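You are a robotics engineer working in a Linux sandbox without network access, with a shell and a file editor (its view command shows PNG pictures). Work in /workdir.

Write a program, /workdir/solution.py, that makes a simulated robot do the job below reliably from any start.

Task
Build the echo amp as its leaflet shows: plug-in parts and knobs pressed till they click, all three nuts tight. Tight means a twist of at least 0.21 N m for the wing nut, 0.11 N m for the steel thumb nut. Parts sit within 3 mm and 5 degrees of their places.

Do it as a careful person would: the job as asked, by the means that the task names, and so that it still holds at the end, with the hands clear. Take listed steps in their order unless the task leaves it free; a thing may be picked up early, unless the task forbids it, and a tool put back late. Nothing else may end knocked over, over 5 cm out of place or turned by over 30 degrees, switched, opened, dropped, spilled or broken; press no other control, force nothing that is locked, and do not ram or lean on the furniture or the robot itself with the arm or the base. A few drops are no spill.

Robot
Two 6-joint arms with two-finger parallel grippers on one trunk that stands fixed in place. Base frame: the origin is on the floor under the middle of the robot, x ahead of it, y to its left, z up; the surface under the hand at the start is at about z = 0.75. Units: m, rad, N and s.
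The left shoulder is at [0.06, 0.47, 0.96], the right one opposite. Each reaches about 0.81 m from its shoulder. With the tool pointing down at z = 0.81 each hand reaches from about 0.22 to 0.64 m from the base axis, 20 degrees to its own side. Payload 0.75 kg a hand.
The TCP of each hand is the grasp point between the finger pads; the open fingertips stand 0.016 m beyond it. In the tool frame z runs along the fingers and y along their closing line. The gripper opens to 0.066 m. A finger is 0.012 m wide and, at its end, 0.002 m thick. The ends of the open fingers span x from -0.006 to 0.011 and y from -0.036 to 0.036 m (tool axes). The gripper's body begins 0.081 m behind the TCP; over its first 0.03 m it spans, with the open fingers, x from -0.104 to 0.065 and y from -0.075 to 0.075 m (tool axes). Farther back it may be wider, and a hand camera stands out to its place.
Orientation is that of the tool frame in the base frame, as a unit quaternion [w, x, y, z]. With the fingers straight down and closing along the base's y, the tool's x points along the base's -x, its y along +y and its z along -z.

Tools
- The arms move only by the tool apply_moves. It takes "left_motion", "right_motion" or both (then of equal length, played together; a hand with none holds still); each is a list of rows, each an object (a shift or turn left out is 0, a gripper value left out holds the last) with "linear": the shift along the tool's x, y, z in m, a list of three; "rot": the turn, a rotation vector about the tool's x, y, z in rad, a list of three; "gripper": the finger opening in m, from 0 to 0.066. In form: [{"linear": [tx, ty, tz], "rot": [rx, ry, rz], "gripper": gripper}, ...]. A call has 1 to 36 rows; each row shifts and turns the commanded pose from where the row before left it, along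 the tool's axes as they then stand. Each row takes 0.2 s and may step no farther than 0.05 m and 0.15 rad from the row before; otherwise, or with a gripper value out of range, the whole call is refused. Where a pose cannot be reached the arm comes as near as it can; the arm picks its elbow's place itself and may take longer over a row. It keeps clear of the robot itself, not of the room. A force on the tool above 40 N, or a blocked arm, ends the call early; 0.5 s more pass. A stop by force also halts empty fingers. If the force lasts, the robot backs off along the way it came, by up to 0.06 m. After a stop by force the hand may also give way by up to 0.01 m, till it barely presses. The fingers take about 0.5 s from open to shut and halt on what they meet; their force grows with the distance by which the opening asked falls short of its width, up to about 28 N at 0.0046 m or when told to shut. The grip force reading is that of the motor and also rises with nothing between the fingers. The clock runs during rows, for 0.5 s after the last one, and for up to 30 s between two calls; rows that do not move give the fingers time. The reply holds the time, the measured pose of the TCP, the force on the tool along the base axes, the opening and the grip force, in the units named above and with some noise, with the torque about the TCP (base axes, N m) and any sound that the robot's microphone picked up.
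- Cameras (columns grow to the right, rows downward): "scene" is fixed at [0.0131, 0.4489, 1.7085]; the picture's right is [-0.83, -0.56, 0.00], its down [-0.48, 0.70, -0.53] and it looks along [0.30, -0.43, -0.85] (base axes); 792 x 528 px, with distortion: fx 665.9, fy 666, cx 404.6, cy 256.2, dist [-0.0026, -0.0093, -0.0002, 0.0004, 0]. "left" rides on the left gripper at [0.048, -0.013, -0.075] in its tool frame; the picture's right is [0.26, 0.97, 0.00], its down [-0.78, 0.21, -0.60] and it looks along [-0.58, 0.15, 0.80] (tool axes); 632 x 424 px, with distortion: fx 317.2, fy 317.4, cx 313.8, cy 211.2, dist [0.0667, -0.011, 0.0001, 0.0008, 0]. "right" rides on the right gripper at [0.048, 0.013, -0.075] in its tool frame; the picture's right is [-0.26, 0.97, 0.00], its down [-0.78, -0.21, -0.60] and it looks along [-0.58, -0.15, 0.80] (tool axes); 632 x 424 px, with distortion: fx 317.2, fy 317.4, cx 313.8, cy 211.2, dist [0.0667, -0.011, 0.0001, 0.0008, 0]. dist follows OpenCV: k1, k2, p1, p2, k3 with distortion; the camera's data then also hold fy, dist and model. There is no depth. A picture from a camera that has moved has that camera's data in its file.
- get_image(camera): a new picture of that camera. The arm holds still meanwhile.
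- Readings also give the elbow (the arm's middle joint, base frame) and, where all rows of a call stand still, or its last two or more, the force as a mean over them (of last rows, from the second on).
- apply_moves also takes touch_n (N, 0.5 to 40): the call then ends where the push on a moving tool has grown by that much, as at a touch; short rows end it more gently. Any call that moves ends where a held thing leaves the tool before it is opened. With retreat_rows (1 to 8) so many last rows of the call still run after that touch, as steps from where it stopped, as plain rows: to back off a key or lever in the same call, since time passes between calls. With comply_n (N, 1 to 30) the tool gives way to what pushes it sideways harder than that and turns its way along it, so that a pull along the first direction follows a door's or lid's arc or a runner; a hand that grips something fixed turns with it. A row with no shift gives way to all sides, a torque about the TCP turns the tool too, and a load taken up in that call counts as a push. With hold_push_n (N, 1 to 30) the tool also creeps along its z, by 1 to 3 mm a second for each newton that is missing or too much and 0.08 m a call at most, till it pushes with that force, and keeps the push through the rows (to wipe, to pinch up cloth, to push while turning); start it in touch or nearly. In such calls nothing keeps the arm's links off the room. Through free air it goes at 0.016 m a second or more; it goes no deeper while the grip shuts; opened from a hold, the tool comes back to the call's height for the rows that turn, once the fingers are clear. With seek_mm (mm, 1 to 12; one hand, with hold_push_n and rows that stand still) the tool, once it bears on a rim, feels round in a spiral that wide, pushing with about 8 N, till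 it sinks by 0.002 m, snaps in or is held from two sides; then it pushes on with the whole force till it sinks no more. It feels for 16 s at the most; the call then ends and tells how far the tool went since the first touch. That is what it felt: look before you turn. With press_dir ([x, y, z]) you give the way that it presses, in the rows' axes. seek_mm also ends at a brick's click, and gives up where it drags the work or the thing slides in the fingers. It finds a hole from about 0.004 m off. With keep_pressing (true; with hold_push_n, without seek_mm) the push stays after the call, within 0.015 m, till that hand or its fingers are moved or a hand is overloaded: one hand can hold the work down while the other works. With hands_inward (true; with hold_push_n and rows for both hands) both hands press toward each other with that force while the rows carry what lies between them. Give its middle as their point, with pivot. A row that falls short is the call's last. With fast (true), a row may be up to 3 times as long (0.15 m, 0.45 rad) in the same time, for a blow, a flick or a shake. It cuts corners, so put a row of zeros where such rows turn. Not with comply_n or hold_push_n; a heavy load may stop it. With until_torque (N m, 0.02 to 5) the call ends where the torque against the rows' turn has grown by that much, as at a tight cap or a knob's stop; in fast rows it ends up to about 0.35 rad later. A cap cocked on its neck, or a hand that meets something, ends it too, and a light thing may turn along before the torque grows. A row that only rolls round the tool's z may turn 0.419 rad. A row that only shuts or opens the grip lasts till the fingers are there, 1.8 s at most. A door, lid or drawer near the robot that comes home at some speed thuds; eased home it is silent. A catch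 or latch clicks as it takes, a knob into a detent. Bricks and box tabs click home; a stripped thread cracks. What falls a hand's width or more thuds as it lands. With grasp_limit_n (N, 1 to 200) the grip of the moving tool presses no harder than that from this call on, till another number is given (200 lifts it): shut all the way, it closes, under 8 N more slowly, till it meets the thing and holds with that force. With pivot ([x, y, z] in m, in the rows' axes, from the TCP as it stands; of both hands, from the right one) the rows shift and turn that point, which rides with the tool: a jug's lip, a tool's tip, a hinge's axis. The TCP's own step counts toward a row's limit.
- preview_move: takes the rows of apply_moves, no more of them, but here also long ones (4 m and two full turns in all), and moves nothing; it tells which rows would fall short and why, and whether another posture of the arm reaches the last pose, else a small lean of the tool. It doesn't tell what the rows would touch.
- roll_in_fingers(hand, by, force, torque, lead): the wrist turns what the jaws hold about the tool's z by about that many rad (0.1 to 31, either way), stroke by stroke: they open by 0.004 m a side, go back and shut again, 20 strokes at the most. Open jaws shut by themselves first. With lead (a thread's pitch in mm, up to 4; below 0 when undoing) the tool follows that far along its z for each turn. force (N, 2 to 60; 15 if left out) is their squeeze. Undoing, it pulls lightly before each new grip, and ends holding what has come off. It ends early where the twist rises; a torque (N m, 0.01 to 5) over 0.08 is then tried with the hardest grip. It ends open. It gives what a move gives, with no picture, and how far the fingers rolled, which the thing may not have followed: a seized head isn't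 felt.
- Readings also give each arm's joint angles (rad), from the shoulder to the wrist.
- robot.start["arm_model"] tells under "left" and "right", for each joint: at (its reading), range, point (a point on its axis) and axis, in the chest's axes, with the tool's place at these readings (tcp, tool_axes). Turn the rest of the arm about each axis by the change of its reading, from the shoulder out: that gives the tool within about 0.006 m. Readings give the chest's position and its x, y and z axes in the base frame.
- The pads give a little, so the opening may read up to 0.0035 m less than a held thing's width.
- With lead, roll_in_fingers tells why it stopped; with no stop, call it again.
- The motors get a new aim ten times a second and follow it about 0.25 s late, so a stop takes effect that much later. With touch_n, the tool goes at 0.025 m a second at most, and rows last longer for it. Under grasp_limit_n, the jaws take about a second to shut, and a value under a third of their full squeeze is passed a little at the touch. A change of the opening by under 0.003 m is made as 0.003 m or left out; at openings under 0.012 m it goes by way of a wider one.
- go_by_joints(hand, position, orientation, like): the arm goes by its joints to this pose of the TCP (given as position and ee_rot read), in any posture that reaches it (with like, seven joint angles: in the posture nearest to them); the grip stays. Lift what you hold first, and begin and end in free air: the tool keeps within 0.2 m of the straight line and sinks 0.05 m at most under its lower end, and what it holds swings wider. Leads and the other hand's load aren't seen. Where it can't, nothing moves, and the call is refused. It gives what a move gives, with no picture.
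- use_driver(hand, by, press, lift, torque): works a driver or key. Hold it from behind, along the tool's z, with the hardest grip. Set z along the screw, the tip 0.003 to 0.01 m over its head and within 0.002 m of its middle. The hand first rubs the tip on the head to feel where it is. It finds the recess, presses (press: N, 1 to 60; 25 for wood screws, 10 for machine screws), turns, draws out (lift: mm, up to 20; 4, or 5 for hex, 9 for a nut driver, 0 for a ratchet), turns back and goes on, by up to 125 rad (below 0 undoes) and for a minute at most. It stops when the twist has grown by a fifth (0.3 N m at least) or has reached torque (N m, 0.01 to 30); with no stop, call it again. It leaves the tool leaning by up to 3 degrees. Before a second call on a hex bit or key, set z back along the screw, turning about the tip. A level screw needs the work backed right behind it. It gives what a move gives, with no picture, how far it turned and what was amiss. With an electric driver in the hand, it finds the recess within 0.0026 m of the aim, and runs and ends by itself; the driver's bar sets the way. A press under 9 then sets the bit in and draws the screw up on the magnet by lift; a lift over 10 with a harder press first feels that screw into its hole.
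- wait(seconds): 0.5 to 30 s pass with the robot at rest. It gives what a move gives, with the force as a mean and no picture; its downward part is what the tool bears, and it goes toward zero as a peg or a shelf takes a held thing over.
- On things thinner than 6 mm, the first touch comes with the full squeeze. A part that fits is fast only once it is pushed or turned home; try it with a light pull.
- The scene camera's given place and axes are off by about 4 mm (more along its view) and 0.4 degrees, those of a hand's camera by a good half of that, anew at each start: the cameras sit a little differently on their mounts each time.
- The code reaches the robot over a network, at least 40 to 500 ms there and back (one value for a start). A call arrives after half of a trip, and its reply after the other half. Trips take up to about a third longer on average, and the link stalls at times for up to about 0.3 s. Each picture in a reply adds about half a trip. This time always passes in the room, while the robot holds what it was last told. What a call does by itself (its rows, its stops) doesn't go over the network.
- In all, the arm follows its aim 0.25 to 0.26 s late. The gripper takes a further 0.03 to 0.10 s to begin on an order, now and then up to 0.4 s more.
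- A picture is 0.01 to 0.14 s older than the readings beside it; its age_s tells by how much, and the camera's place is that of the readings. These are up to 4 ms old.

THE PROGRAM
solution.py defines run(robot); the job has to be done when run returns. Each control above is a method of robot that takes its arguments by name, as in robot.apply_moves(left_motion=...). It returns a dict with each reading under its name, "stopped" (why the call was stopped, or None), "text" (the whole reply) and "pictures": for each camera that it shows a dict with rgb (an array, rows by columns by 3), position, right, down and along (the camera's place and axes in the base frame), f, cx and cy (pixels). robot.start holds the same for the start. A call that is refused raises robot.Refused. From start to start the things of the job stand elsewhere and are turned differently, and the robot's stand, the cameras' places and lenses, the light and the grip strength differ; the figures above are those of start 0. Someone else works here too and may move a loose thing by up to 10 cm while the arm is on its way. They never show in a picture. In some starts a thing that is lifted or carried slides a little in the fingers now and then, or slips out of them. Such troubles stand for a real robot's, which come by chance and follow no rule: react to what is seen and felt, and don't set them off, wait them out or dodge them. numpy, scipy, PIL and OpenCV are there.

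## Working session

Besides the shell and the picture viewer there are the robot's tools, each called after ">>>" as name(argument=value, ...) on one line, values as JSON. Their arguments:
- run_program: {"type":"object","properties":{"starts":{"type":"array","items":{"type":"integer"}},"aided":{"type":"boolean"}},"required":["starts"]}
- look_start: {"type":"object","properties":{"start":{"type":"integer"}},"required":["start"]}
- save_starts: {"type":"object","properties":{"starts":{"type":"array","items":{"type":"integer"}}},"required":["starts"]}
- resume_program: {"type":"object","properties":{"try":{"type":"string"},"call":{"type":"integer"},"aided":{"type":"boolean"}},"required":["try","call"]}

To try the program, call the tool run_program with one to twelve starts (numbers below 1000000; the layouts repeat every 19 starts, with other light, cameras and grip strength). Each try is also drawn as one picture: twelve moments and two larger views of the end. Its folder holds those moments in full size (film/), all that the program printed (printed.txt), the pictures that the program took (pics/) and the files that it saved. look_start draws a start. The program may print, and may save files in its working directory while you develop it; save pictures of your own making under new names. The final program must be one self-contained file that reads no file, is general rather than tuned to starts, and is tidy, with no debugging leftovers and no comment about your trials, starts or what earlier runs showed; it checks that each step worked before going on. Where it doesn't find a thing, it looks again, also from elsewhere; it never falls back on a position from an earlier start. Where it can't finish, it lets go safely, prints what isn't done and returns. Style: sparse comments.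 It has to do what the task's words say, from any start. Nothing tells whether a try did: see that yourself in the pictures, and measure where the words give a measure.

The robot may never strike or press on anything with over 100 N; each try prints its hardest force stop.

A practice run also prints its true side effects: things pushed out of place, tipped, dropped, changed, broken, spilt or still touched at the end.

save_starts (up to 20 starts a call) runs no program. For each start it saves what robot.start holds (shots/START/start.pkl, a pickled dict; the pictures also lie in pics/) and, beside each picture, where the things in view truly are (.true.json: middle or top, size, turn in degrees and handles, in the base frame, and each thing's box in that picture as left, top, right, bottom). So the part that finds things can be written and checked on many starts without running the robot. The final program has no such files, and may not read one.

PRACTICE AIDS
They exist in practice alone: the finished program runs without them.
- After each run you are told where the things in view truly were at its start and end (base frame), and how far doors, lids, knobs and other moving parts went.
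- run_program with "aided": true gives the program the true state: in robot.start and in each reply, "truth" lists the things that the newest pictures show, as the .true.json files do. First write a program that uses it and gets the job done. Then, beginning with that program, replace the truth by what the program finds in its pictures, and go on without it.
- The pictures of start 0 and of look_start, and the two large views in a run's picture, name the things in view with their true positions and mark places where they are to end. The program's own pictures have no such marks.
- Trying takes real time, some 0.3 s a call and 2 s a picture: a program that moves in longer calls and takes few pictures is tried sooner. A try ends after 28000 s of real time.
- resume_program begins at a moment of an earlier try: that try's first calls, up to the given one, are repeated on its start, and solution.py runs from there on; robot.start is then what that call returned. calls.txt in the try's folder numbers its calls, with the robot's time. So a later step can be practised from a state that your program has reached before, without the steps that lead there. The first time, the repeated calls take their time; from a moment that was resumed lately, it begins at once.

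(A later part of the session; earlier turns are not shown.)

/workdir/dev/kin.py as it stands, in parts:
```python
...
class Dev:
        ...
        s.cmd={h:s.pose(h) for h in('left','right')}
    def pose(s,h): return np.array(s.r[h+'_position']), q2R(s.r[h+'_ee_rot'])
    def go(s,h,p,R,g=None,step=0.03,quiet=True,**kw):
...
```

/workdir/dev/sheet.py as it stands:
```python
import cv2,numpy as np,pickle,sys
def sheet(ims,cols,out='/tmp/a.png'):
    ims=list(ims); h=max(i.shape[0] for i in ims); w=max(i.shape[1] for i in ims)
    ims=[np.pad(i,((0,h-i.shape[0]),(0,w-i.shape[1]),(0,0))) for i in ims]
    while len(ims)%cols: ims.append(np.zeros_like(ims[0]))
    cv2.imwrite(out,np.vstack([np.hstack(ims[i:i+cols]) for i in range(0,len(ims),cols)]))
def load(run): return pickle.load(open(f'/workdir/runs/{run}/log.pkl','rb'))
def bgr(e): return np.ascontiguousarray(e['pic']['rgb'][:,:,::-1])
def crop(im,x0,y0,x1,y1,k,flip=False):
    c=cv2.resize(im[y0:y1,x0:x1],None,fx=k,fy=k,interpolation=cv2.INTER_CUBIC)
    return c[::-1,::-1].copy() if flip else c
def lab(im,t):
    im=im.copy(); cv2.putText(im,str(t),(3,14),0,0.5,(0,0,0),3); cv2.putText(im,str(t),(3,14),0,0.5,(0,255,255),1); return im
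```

```bash
mkdir -p /workdir/dev/src; cd /workdir/dev/src; cat > p1_geom.py <<'EOF'
"""Builds the echo amp. Lengths are in mm, angles in rad, poses are 4 x 4 matrices."""
import itertools

import cv2
import numpy as np
from scipy.spatial import ConvexHull
from scipy.spatial.transform import Rotation

DEG = np.pi / 180
UP = np.array([0.0, 0.0, 1.0])
TABLE_Z = 750.0
HANDS = ("left", "right")


class Failed(Exception):
    """A step did not work out."""


# ---------------------------------------------------------------- geometry

def norm(v):
    return np.sqrt((np.asarray(v, float) ** 2).sum(-1))


def unit(v):
    v = np.asarray(v, float)
    return v / np.maximum(norm(v), 1e-12)[..., None]


def wrap(angle, period=2 * np.pi):
    return (angle + period / 2) % period - period / 2


def turn(vector):
    return cv2.Rodrigues(np.asarray(vector, float))[0]


def turn_vector(R):
    return Rotation.from_matrix(R).as_rotvec()


def rot_x(a):
    c, s = np.cos(a), np.sin(a)
    return np.array([[1, 0, 0], [0, c, -s], [0, s, c]])


def rot_y(a):
    c, s = np.cos(a), np.sin(a)
    return np.array([[c, 0, s], [0, 1, 0], [-s, 0, c]])


def rot_z(a):
    c, s = np.cos(a), np.sin(a)
    return np.array([[c, -s, 0], [s, c, 0], [0, 0, 1]])


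def skew(v):
    return np.array([[0, -v[2], v[1]], [v[2], 0, -v[0]], [-v[1], v[0], 0]])


def pose(p=(0, 0, 0), R=None):
    T = np.eye(4)
    T[:3, 3] = p
    if R is not None:
        T[:3, :3] = R
    return T


def inverse(T):
    return pose(-T[:3, :3].T @ T[:3, 3], T[:3, :3].T)


def apply(T, points):
    return np.asarray(points, float) @ T[:3, :3].T + T[:3, 3]


def shifted(T, shift):
    return pose(T[:3, 3] + shift, T[:3, :3])


def raised(T, height):
    return shifted(T, height * UP)


def nudged(T, twist):
    """T shifted by twist[:3] and turned about its own origin by twist[3:], both in outer axes."""
    return pose(T[:3, 3] + twist[:3], turn(twist[3:]) @ T[:3, :3])


def twist_between(A, B):
    return np.r_[B[:3, 3] - A[:3, 3], turn_vector(B[:3, :3] @ A[:3, :3].T)]


def lever(origin, point):
    """Maps a twist about origin to the same twist about point."""
    A = np.eye(6)
    A[:3, 3:] = -skew(np.asarray(point) - origin)
    return A


def spread(shift, angle):
    """Covariance of a twist from deviations in mm and degrees."""
    return np.diag(np.r_[np.ones(3) * shift, np.ones(3) * angle * DEG] ** 2)


def yaw_of(T):
    return np.arctan2(T[1, 0], T[0, 0])


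def tilt_of(T):
    return np.arccos(np.clip(T[2, 2], -1, 1))


class Shape:
    """A body made of convex solids, with sample points on its edges."""

    PLANES = 8

    def __init__(self, step):
        self.step = step
        self.solids, self.edges, self.drums = [], [], []

    def count(self, length):
        return max(1, int(round(length / self.step)))

    def line(self, a, b):
        a, b = np.array(a, float), np.array(b, float)
        n = self.count(norm(b - a))
        share = (np.arange(n)[:, None] + 0.7) / (n + 0.4)
        self.edges.append(np.c_[a + share * (b - a), np.tile(unit(b - a), (n, 1))])

    def circle(self, x, y, z, r):
        a = np.linspace(0, 2 * np.pi, max(10, self.count(2 * np.pi * r)), endpoint=False)
        c, s = np.cos(a), np.sin(a)
        self.edges.append(np.c_[x + r * c, y + r * s, z + 0 * a, -s, c, 0 * a])

    def add(self, planes, corners, colour, drum=(0, 0, 1e4, 0)):
        planes = np.array(planes, float)
        planes = planes[np.arange(self.PLANES) % len(planes)]
        corners = np.array(corners, float)
        self.solids.append((planes, drum, colour, corners.min(0), corners.max(0)))

    def box(self, x, y, width, depth, z0, z1, colour, edges=True):
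        low, high = (x - width / 2, y - depth / 2, z0), (x + width / 2, y + depth / 2, z1)
        planes = np.r_[np.c_[np.eye(3), high], -np.c_[np.eye(3), low]]
        corners = np.array(list(itertools.product(*zip(low, high))))
        self.add(planes, corners, colour)
        for i, bit in itertools.product(range(8), (1, 2, 4)):
            if edges and not i & bit and (z1 - z0 > 0.5 or i & 1):
                self.line(corners[i], corners[i | bit])

    def drum(self, x, y, r, z0, z1, colour, bore=0, rims=(0, 1), sides=True):
        corners = [(x - r, y - r, z0), (x + r, y + r, z1)]
        self.add([(0, 0, 1, z1), (0, 0, -1, -z0)], corners, colour, (x, y, r, bore))
        for end in rims:
            self.circle(x, y, (z0, z1)[end], r)
        if bore:
            self.circle(x, y, z1, bore)
        if sides:
            n = self.count(z1 - z0)
            self.drums += [(x, y, z0 + (k + 0.7) / (n + 0.4) * (z1 - z0), r) for k in range(n)]

    def frame(self, x, y, width, depth, wall, z0, z1, colour):
        for s in (-1, 1):
            self.box(x + s * (width - wall) / 2, y, wall, depth, z0, z1, colour, False)
            self.box(x, y + s * (depth - wall) / 2, width, wall, z0, z1, colour, False)
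        for inset, z in itertools.product((0, wall), (z0, z1)):
            ring = [(x + i * (width / 2 - inset), y + j * (depth / 2 - inset), z)
                    for i, j in ((-1, -1), (1, -1), (1, 1), (-1, 1))]
            for k in range(4):
                self.line(ring[k - 1], ring[k])
                if z == z0 and not inset:
                    self.line(ring[k], (*ring[k][:2], z1))

    def wedge(self, corners, colour):
        planes = np.unique(ConvexHull(corners).equations.round(6), axis=0)
        self.add(planes * (1, 1, 1, -1), corners, colour)

    def done(self):
        planes, drums, colours, low, high = (np.array(a, float) for a in zip(*self.solids))
        self.planes, self.tubes, self.colours, self.lows, self.highs = planes, drums, colours, low, high
        self.centres, self.radii = (low + high) / 2, norm(high - low) / 2
        self.low, self.high = low.min(0), high.max(0)
        self.middle, self.radius = (self.low + self.high) / 2, norm(self.high - self.low) / 2
        self.edges = np.vstack(self.edges) if self.edges else np.zeros((0, 6))
        self.drums = np.array(self.drums, float).reshape(-1, 4)
        return self

    def outline(self, eye):
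        """Edge points and their tangents, with the drums' silhouettes as seen from eye."""
        rows = [self.edges]
        to_eye = eye[:2] - self.drums[:, :2]
        bearing = np.arctan2(to_eye[:, 1], to_eye[:, 0])
        half = np.arccos(np.minimum(self.drums[:, 3] / np.maximum(norm(to_eye), 1e-6), 1))
        for a in (bearing - half, bearing + half):
            points = self.drums[:, :3] + self.drums[:, 3:] * np.c_[np.cos(a), np.sin(a), 0 * a]
            rows.append(np.c_[points, np.tile(UP, (len(a), 1))])
        rows = np.vstack(rows)
        return rows[:, :3], rows[:, 3:]

    def cast(self, eye, rays):
        """First hits of unit rays: which rays, how far, on which solid, with which normal."""
        offset = self.centres - eye
        along = rays @ offset.T
        i, j = np.nonzero((offset ** 2).sum(1) - along ** 2 < self.radii ** 2)
        d, planes, rows = rays[i], self.planes[j], np.arange(len(i))
        rate = np.einsum("pkc,pc->pk", planes[..., :3], d) + 1e-12
        t = (self.planes[..., 3] - self.planes[..., :3] @ eye)[j] / rate
        entries = np.where(rate < 0, t, -np.inf)
        first = entries.argmax(1)
        enter, leave = entries[rows, first], np.where(rate > 0, t, np.inf).min(1)
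        normal = planes[rows, first, :3]
        start, flat = eye[:2] - self.tubes[j, :2], d[:, :2]
        a, b = (flat ** 2).sum(1) + 1e-12, (start * flat).sum(1)
        base = b * b - a * (start ** 2).sum(1)
        outer, inner = (np.sqrt(np.maximum(base + a * self.tubes[j, k] ** 2, 0)) for k in (2, 3))
        on_side = (-b - outer) / a > enter
        enter, leave = np.maximum(enter, (-b - outer) / a), np.minimum(leave, (-b + outer) / a)
        in_bore = np.abs(enter * a + b) < inner
        enter = np.where(in_bore, (-b + inner) / a, enter)
        radial = unit(np.c_[start + enter[:, None] * flat, 0 * a])
        normal = np.where(in_bore[:, None], -radial, np.where(on_side[:, None], radial, normal))
        hit = np.nonzero((enter < leave) & (enter > 0))[0]
        hit = hit[np.lexsort((enter[hit], i[hit]))]
        hit = hit[np.diff(i[hit], prepend=-1) > 0]
        return i[hit], enter[hit], j[hit], normal[hit]


EOF
cat > p3_vision.py <<'EOF'
# ---------------------------------------------------------------- seeing

class Lens:
    def __init__(self, picture):
        self.focal = np.array([picture["f"], picture.get("fy", picture["f"])], float)
        self.centre = np.array([picture["cx"], picture["cy"]], float)
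        self.dist = np.array(picture.get("dist", np.zeros(5)), float)
        self.size = np.array(picture["rgb"].shape[1::-1])

    def bend(self, n):
        k1, k2, p1, p2, k3 = self.dist
        x, y = n[..., 0], n[..., 1]
        r2 = np.minimum(x * x + y * y, 3.0)
        gain = 1 + r2 * (k1 + r2 * (k2 + r2 * k3))
        return np.stack([x * gain + 2 * p1 * x * y + p2 * (r2 + 2 * x * x),
                         y * gain + 2 * p2 * x * y + p1 * (r2 + 2 * y * y)], -1)

    def project(self, points):
        return self.bend(points[..., :2] / np.maximum(points[..., 2:], 1.0)) * self.focal + self.centre

    def rays(self, pixels):
        target = (np.asarray(pixels, float) - self.centre) / self.focal
        n = target
        for _ in range(4):
            n = n + target - self.bend(n)
        return unit(np.concatenate([n, np.ones_like(n[..., :1])], -1))

    def inside(self, pixels, margin=2):
        return ((pixels > margin) & (pixels < self.size - 1 - margin)).all(-1)


def sample(image, pixels):
    pixels = np.asarray(pixels, np.float32)
    return cv2.remap(image, pixels[..., 0], pixels[..., 1], cv2.INTER_LINEAR, borderMode=cv2.BORDER_CONSTANT)


class Fit:
    """A pose found in a picture, with what the picture alone tells about it."""

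    def __init__(self, T, info=None, pull=None, share=0.0, count=0):
        self.T, self.share, self.count = T, share, count
        self.info = np.zeros((6, 6)) if info is None else info
        self.pull = np.zeros(6) if pull is None else pull


class View:
    """A picture, the pose of its camera and the bodies (shape, pose) of the hand that took it."""

    def __init__(self, picture, camera, own=()):
        self.lens, self.camera, self.own = Lens(picture), camera, list(own)
        self.image = np.asarray(picture["rgb"], np.float32)
        self.slopes = [cv2.Scharr(self.image, -1, dx, 1 - dx, scale=1 / 32) for dx in (1, 0)]

    def project(self, points):
        return self.lens.project(apply(inverse(self.camera), points))

    def rays(self, pixels):
        return self.lens.rays(pixels) @ self.camera[:3, :3].T

    def on_level(self, pixels, z):
        rays, eye = self.rays(pixels), self.camera[:3, 3]
        return eye + rays * (z - eye[2]) / np.minimum(rays[..., 2:], -1e-3)

    def hand_bodies(self):
        return [(shape, self.camera @ T) for shape, T in self.own]

    def render(self, rays, bodies):
        """Along each ray: the distance, the index of the body (-1 for the table) and its colour."""
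        eye = self.camera[:3, 3]
        depth, index = np.full(len(rays), 1e5), np.full(len(rays), -1)
        colour = np.tile(np.array(BENCH, float), (len(rays), 1))
        for k, (shape, T) in enumerate(bodies):
            offset = apply(T, shape.middle) - eye
            near = np.nonzero(offset @ offset - (rays @ offset) ** 2 < shape.radius ** 2)[0]
            if len(near):
                i, t, solid, normal = shape.cast(apply(inverse(T), eye), rays[near] @ T[:3, :3])
                front = t < depth[near[i]]
                i = near[i[front]]
                depth[i], index[i], colour[i] = t[front], k, shape.colours[solid[front]]
                colour[i, :3] *= (0.76 + 0.24 * normal[front] @ T[2, :3])[:, None]
        return depth, index, colour

    def normals(self, points, tangents):
        pixels = self.project(points)
        step = self.project(points + 0.1 * tangents) - pixels
        return pixels, unit(step[:, ::-1] * (1, -1)), 10 * norm(step)

    def edges(self, shape, T, others, most=700):
        """The shape's visible edge points with the step in colour that is expected across them."""
        eye = self.camera[:3, 3]
        local, tangents = shape.outline(apply(inverse(T), eye))
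        points = apply(T, local)
        pixels, normals, scale = self.normals(points, tangents @ T[:3, :3].T)
        lot = np.arange(len(points)) * 0.6180339887 % 1
        ahead = (points - eye) @ self.camera[:3, 2] > 20
        keep = np.nonzero(ahead & self.lens.inside(pixels) & (lot < scale * shape.step / 2.5))[0]
        bodies = [(shape, T)] + list(others) + self.hand_bodies()
        depth = self.render(unit(points[keep] - eye), bodies)[0]
        keep = keep[depth > norm(points[keep] - eye) - 0.6]
        keep = keep[np.argsort(lot[keep])[:most]]
        sides = pixels[keep] + normals[keep] * np.array([1.0, -1.0])[:, None, None]
        depth, index, colour = self.render(self.rays(sides.reshape(-1, 2)), bodies)
        depth, index, colour = depth.reshape(2, -1), index.reshape(2, -1), colour.reshape(2, -1, 4)
        step = colour[0, :, :3] - colour[1, :, :3]
        shiny = colour[..., 3].max(0) > 0
        hidden = ((index > 0) & (depth < norm(points[keep] - eye) - 2)).any(0)
        good = (norm(step) > 8) & ~hidden
        sure = np.where(shiny | (norm(step) < 45), 0, 1)[:, None] * unit(step)
        self.kept = keep[good]
        return local[keep[good]], tangents[keep[good]], sure[good]

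    def response(self, pixels, normals, sure):
        """Strength of the expected edge at pixels (edges by places by 2)."""
        slope = sum(sample(s, pixels) * n[:, None, None] for s, n in zip(self.slopes, normals.T.astype(np.float32)))
        size = np.sqrt(np.einsum("npc,npc->np", slope, slope))
        signed = np.einsum("npc,nc->np", slope, sure.astype(np.float32))
        return np.where(sure.any(1)[:, None], np.maximum(1.4 * signed - 0.4 * size, 0), size)

    def best_shift(self, pixels, normals, sure, reach):
        """The shift in the picture, within reach pixels, under which the edges match best."""
        pick = np.arange(0, len(pixels), max(1, len(pixels) // 110))
        pixels, normals, sure = pixels[pick], normals[pick], sure[pick]
        steps = np.arange(-reach, reach + 0.1, 1.5 if reach < 25 else 2.0)
        shifts = np.stack(np.meshgrid(steps, steps), -1).reshape(-1, 2)
        shifts = shifts[norm(shifts) <= reach]
        spots = pixels[:, None] + shifts
        strength = self.response(spots, normals, sure)
        across = self.response(spots, normals[:, ::-1] * (1, -1), 0 * sure)
        strength = np.maximum(strength - 0.6 * across, 0)
        score = (strength / (strength + 8)).mean(0) * (1 - 0.1 * (norm(shifts) / reach) ** 2)
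        return shifts[score.argmax()], score.max()

    def jacobian(self, points, origin):
        """How pixels move under a twist about origin."""
        local = apply(inverse(self.camera), points)
        n = local[:, :2] / local[:, 2:]
        axes = self.camera[:3, :3].T
        scale = self.lens.focal * (1 + 2 * self.lens.dist[0] * (n ** 2).sum(1, keepdims=True)) / local[:, 2:]
        by_shift = (axes[:2] - n[..., None] * axes[2]) * scale[..., None]
        return np.concatenate([by_shift, np.cross((points - origin)[:, None], by_shift)], 2)

    def track(self, shape, prior, cov, others=(), reach=0, start=None):
        """Fits the shape's edges to the picture; cov is the covariance of a twist away from prior."""
        T = prior if start is None else start
        stiffness = np.linalg.inv(cov + spread(0.01, 0.005))
        fit = Fit(T)
        for radius in ([0] if reach else []) + [4.0, 2.5, 1.6]:
            if radius != 1.6:
                local, tangents, sure = self.edges(shape, T, others, 700 if radius == 2.5 else 300)
            if len(local) < 8:
                return Fit(T)
            points = apply(T, local)
            pixels, normals, _ = self.normals(points, tangents @ T[:3, :3].T)
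            J = self.jacobian(points, T[:3, 3])
            away = twist_between(prior, T)
            if not radius:
                shift, _ = self.best_shift(pixels, normals, sure, reach)
                J = J.reshape(-1, 6) / np.sqrt(len(local))
                want = np.tile(shift, len(local)) / np.sqrt(len(local))
                T = nudged(T, np.linalg.solve(J.T @ J + stiffness, J.T @ want - stiffness @ away))
                continue
            J = np.einsum("nc,ncj->nj", normals, J)
            offsets = np.arange(-radius - 0.5, radius + 0.6, 0.5)
            strength = self.response(pixels[:, None] + offsets[:, None] * normals[:, None], normals, sure)
            left, mid, right = strength[:, :-2], strength[:, 1:-1], strength[:, 2:]
            peaks = np.where((mid >= left) & (mid > right), mid / (mid + 8), 0)
            places = offsets[1:-1] + 0.25 * (right - left) / np.maximum(2 * mid - left - right, 1e-3)
            twist, rows = np.zeros(6), np.arange(len(local))
            for width in np.linspace(radius, 0.35 * radius, 5):
                miss = places - (J @ twist)[:, None]
                merit = peaks ** 2 / (1 + (miss / width) ** 2) ** 2
                best = merit.argmax(1)
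                weight, found = 2 * merit[rows, best], np.where(peaks[rows, best] > 0, places[rows, best], 0)
                info, pull = J.T @ (J * weight[:, None]), J.T @ (weight * found)
                twist = np.linalg.solve(info + stiffness, pull - stiffness @ away)
            T = nudged(T, twist)
            matched = (np.abs(found - J @ twist) < 1.0) & (peaks[rows, best] > 0.3)
            fit = Fit(T, info, pull - info @ twist, matched.mean(), int(matched.sum()))
            fit.debug = (self.kept, pixels + normals * found[:, None], normals, weight, matched)
        return fit


EOF
cd ..; cat > devmodels.py <<'EOF'
import numpy as np,json,os
exec(open('/workdir/dev/src/p1_geom.py').read())
PAR={};INIT={}
if os.path.exists('/workdir/dev/par.json'): PAR=json.load(open('/workdir/dev/par.json'))
USED=[]
def V(n,v):
    if n not in USED: USED.append(n)
    INIT[n]=v
    return PAR.setdefault(n,v)
BENCH=(215,202,172,0);BLACK=(45,44,44,0);WHITE=(235,230,222,0);STEEL=(175,175,172,1);PLATE=(150,155,160,1);BRASS=(190,140,45,0)
GREEN=(50,125,70,0);BLUE=(60,110,210,0);RED=(205,60,52,0);NAVY=(52,66,125,0);BROWN=(185,125,60,0);POT=(55,125,92,0);ORANGE=(250,160,60,0);YELLOW=(225,200,50,0);COPPER=(190,95,35,0);HOLE=(120,115,100,1);SLATE=(70,70,74,0);SILVER=(190,190,182,1)
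def chassis():
    s=Shape(3.0);f=V('c_floor',2.0)
    s.box(0,0,V('c_w',207),V('c_d',139),0,f,PLATE)
    s.frame(0,0,V('c_rw',200),V('c_rd',132),V('c_rt',2.5),f,V('c_rh',7.5),PLATE)
    s.step=1.5
    for i,j in itertools.product((-1,0,1),(-1,1)):
        x,y=V('c_sx',34.7)+i*V('c_sdx',53.4),V('c_sy',30.3)+j*V('c_sdy',22.2)
        s.drum(x,y,V('c_sr',3.3),f,V('c_sh',12),WHITE)
        if i and j<0: s.drum(x,y,V('c_pr',1.5),V('c_sh',12),V('c_ph',16.5),WHITE,rims=())
    for i in(-1,0,1):
        s.box(i*V('c_bx',71),V('c_by',-46.2),V('c_bw',7.5),V('c_bd',24),f,V('c_bh',24.5),WHITE)
        if i:
            s.drum(i*V('c_bx',71),V('c_bpy',-39.8),V('c_pr',1.5),V('c_bh',24.5),V('c_bph',29),WHITE,rims=())
            s.drum(i*V('c_hx',89),V('c_hy',-16.5),V('c_hr',3.6),f,V('c_hh',54),BRASS)
            s.drum(i*V('c_hx',89),V('c_hy',-16.5),V('c_tr',2.5),V('c_hh',54),V('c_th',68),STEEL,rims=())
    x,y=V('c_px',-62),V('c_py',31.5)
    s.drum(x,y,V('c_por',7.5),f,V('c_poh',20),BLACK,rims=(0,))
    s.drum(x,y,4.5,20,26,BLACK,rims=(),sides=False)
    s.drum(x,y,V('c_br',2.5),26,V('c_boh',43),STEEL,rims=())
    return s.done()
def main():
    s=Shape(2.0);t=V('m_t',1.6);h=V('m_h',6.6);w=V('m_wall',2.0)
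    s.box(0,0,V('m_w',116),V('m_d',56),0,t,GREEN)
    for i in(-1,1): s.drum(i*V('m_hx',53.4),V('m_hy',-22),V('m_hr',2.2),t,t+.02,HOLE,rims=(1,),sides=False)
    for n,y in(('1',13.3),('2',-10)): s.drum(V('m_cx',-40.3),V('m_cy'+n,y),V('m_cr',10.6),t,h,BLACK,bore=V('m_cb',8.6))
    for n,x,y,a,b,c in[('sink',1.4,17.7,44,18,BLACK),('relay',40,14,20,23,BLACK),('blue',-11.8,-9,11.6,30.4,BLUE),('red',14,-9,11.6,30.4,RED),('fuse',38.8,-9,23.6,9.5,WHITE)]:
        s.frame(V('m_x'+n,x),V('m_y'+n,y),V('m_a'+n,a),V('m_b'+n,b),w,t,h,c)
    return s.done()
def hood():
    s=Shape(4.0);h=V('h_h',56)
    s.box(0,0,V('h_w',205),V('h_d',137),0,h,NAVY)
    s.step=1.5
    for i in(-1.5,-.5,.5,1.5): s.drum(i*V('h_kx',38),V('h_ky',-46),V('h_kr',4.5),h,h+.02,(12,12,14,0),rims=(1,),sides=False)
    for i in(-1,1):
        s.drum(i*V('h_sx',89),V('h_sy',-16.5),V('h_sr',3.6),h,h+.02,(12,12,14,0),rims=(1,),sides=False)
        s.drum(i*V('h_gx',41),V('h_gy',6),V('h_gr',5),h,V('h_gh',76),STEEL,rims=(0,))
    s.box(0,V('h_gy',6),80,9,80,89,STEEL,False)
    s.step=4
    for i in range(15): s.box((i-7)*V('h_vx',9),V('h_vy',40),V('h_vw',2.5),V('h_vd',32),h,h+.02,(40,42,48,0))
    return s.done()
def tone():
    s=Shape(2.0);t=V('t_t',1.6)
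    s.box(0,0,V('t_w',152),V('t_d',26),0,t,BROWN)
    for i in(-1,1): s.drum(i*V('t_hx',71),V('t_hy',6.4),V('t_hr',2.2),t,t+.02,HOLE,rims=(1,),sides=False)
    for i in(-1.5,-.5,.5,1.5):
        s.box(i*V('t_kx',38),V('t_ky',0),V('t_pw',12),V('t_pd',12),t,V('t_ph',9),POT)
        s.drum(i*V('t_kx',38),V('t_ky',0),V('t_sr',3),V('t_ph',9),V('t_sh',44),STEEL)
    s.box(V('t_cx',0),V('t_cy',10),V('t_cw',14),V('t_cd',4.5),t,V('t_ch',6.5),WHITE)
    return s.done()
def finger(side):
    s=Shape(1.5);u=side*1.0
    def ring(z,x0,x1,u0,u1): return [(x,u*y,z) for x in(x0,x1) for y in(u0,u1)]
    a=ring(16,V('f_x0',-1),V('f_x1',6),0,V('f_t',1.0));b=ring(-28,V('f_x2',-18.5),V('f_x3',20),V('f_in',2),V('f_out',19))
    s.wedge(a+b,BLACK)
    for i in range(4): s.line(a[i],b[i])
    s.line(a[0],a[2]);s.line(a[2],a[3])
    s.wedge(ring(-28,-18.5,21,2,19)+ring(-40,-25,29,2,26),BLACK)
    s.box(2,u*15,54,25,-80,-40,BLACK,False)
    return s.done()
exec(open('/workdir/dev/src/p3_vision.py').read())
import pickle
def load(run): return pickle.load(open(f'/workdir/runs/{run}/log.pkl','rb'))
def campose(p): 
    R=np.array([p['right'],p['down'],p['along']]).T;u,_,vt=np.linalg.svd(R)
    return pose(np.array(p['position'])*1000,u@vt)
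def toolpose(r,h):
    q=r[h+'_ee_rot'];return pose(np.array(r[h+'_position'])*1000,Rotation.from_quat([*q[1:],q[0]]).as_matrix())
FING={}
def mkview(e):
    h=e['hand'];C=campose(e['pic']);M=inverse(C)@toolpose(e['read'],h);g=e['read'][h+'_finger_gap']*1000
    for s in(-1,1):
        if s not in FING: FING[s]=finger(s)
    return View(e['pic'],C,[(FING[s],M@pose((0,s*g/2,0))) for s in(-1,1)])
def draw(v,items,k=2,box=None,dots=True):
    im=cv2.resize(np.clip(v.image,0,255).astype(np.uint8)[:,:,::-1],None,fx=k,fy=k,interpolation=cv2.INTER_CUBIC).copy();al=[]
    for shape,T,*o in items:
        l,t,sure=v.edges(shape,T,o[0] if o else [],3000)
        if not len(l): continue
        px=v.project(apply(T,l));al.append(px)
        for p,s in zip(px,sure): cv2.circle(im,tuple(((p+.5)*k-.5).round().astype(int)),1 if k>3 else 0,(0,255,0) if s.any() else(255,0,255),-1)
    if box is None and al:
        a=np.vstack(al);box=np.r_[np.maximum(a.min(0)-12,0),a.max(0)+12].astype(int)
    if box is not None: im=im[int(box[1]*k):int(box[3]*k),int(box[0]*k):int(box[2]*k)]
    return im[::-1,::-1].copy()
def refine(make,obs,iters=3,sig=1.0,fixed=()):
    """obs: list of [view,T,cov]; joint fit of the parameters used by make()"""
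    for it in range(iters):
        USED.clear();counts=[];oc=Shape.count
        def rec(self,l): c=oc(self,l);counts.append(c);return c
        Shape.count=rec;s0=make();names=[n for n in USED if n not in fixed];alts=[]
        for n in names:
            q=iter(counts);Shape.count=lambda self,l:next(q);PAR[n]+=.05;alts.append(make());PAR[n]-=.05
        Shape.count=oc
        H=np.eye(len(names))/sig**2;g=np.array([(INIT[n]-PAR[n]) for n in names])/sig**2*.3;rs=[]
        for o in obs:
            v,T,cov=o[:3];f=v.track(s0,T,cov,o[3] if len(o)>3 else ());o[1]=T=f.T
            if f.count<25: continue
            keep,tg,nr,w,m=f.debug;eye=apply(inverse(T),v.camera[:3,3])
            P0=apply(T,s0.outline(eye)[0][keep]);u0=v.project(P0);r=((tg-u0)*nr).sum(1)
            A=np.stack([((v.project(apply(T,a.outline(eye)[0][keep]))-u0)*nr).sum(1)/.05 for a in alts],1)
            B=np.einsum('nc,ncj->nj',nr,v.jacobian(P0,T[:3,3]))
            BB=np.linalg.inv(B.T@(B*w[:,None])+np.linalg.inv(cov));AB=A.T@(B*w[:,None])
            H+=A.T@(A*w[:,None])-AB@BB@AB.T;g+=A.T@(w*r)-AB@BB@(B.T@(w*r));rs.append((f.share,r[m].std()))
        d=np.linalg.solve(H,g)
        for n,x in zip(names,d): PAR[n]+=float(x)
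        print('n',len(rs),'share,rms',np.mean(rs,0).round(3),'max step',np.abs(d).max().round(2))
    sd=np.sqrt(np.diag(np.linalg.inv(H)))
    print(' '.join(f'{n}={PAR[n]:.2f}'+('?' if x>.3 else '') for n,x in zip(names,sd)))
    json.dump(PAR,open('/workdir/dev/par.json','w'))
EOF
cat > t1.py <<'EOF'
from devmodels import *
from sheet import sheet,lab
import time
L=load('005_start0');s=chassis();T0=pose((466,-30,750),rot_z(-88*DEG));obs=[];idx=[]
for i,e in enumerate(L):
    if e['tag']!='amplifier chassis': continue
    v=mkview(e);A=lever(v.camera[:3,3],T0[:3,3]);cov=A@spread(5,2.5)@A.T;t=time.time()
    f=v.track(s,T0,cov,reach=30);f=v.track(s,T0,cov,reach=6,start=f.T)
    print(i,round(f.share,2),f.count,round(time.time()-t,2),end=' | ')
    if f.share>.45: obs.append([v,f.T,cov]);idx.append(i)
print()
refine(chassis,obs,6,fixed=('c_w',))
s=chassis()
pickle.dump({i:o[1] for i,o in zip(idx,obs)},open('ch_poses.pkl','wb'))
sheet([draw(o[0],[(s,o[1])],2.5) for i,o in zip(idx,obs) if i in(29,46,52,22)],2)
EOF
python3 t1.py
```

```text
14 0.85 501 0.05 | 15 0.81 501 0.05 | 16 0.8 481 0.05 | 17 0.82 536 0.06 | 18 0.8 489 0.05 | 19 0.82 448 0.05 | 20 0.87 544 0.06 | 21 0.79 497 0.06 | 22 0.79 521 0.05 | 23 0.62 400 0.05 | 24 0.87 516 0.05 | 25 0.79 518 0.05 | 26 0.83 521 0.05 | 27 0.79 469 0.05 | 28 0.87 551 0.05 | 29 0.77 467 0.06 | 40 0.81 471 0.04 | 41 0.78 503 0.06 | 42 0.77 494 0.06 | 43 0.72 466 0.06 | 44 0.73 472 0.06 | 45 0.77 463 0.05 | 46 0.7 442 0.06 | 47 0.82 498 0.05 | 48 0.77 504 0.05 | 49 0.69 447 0.06 | 50 0.82 452 0.04 | 51 0.75 483 0.05 | 52 0.78 466 0.05 | 53 0.82 447 0.05 | 54 0.81 516 0.05 | 55 0.75 441 0.05 | 
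n 32 share,rms [0.79  0.462] max step 0.43
n 32 share,rms [0.815 0.431] max step 0.35
n 32 share,rms [0.847 0.411] max step 0.28
n 32 share,rms [0.87  0.376] max step 0.26
n 32 share,rms [0.887 0.359] max step 0.19
n 32 share,rms [0.893 0.344] max step 0.12
c_floor=0.72 c_d=138.40 c_rw=200.00 c_rd=132.04 c_rt=2.42 c_rh=6.86 c_sx=34.08 c_sdx=53.06 c_sy=30.10 c_sdy=22.05 c_sr=3.94 c_sh=10.88 c_pr=1.82 c_ph=16.50? c_bx=71.04 c_by=-46.09 c_bw=7.87 c_bd=23.87 c_bh=23.71 c_bpy=-39.91 c_bph=29.00? c_hx=88.24 c_hy=-16.06 c_hr=3.72 c_hh=53.20 c_tr=2.42 c_th=67.99? c_px=-62.05 c_py=30.28 c_por=8.07 c_poh=20.00? c_br=2.50 c_boh=43.00?
```

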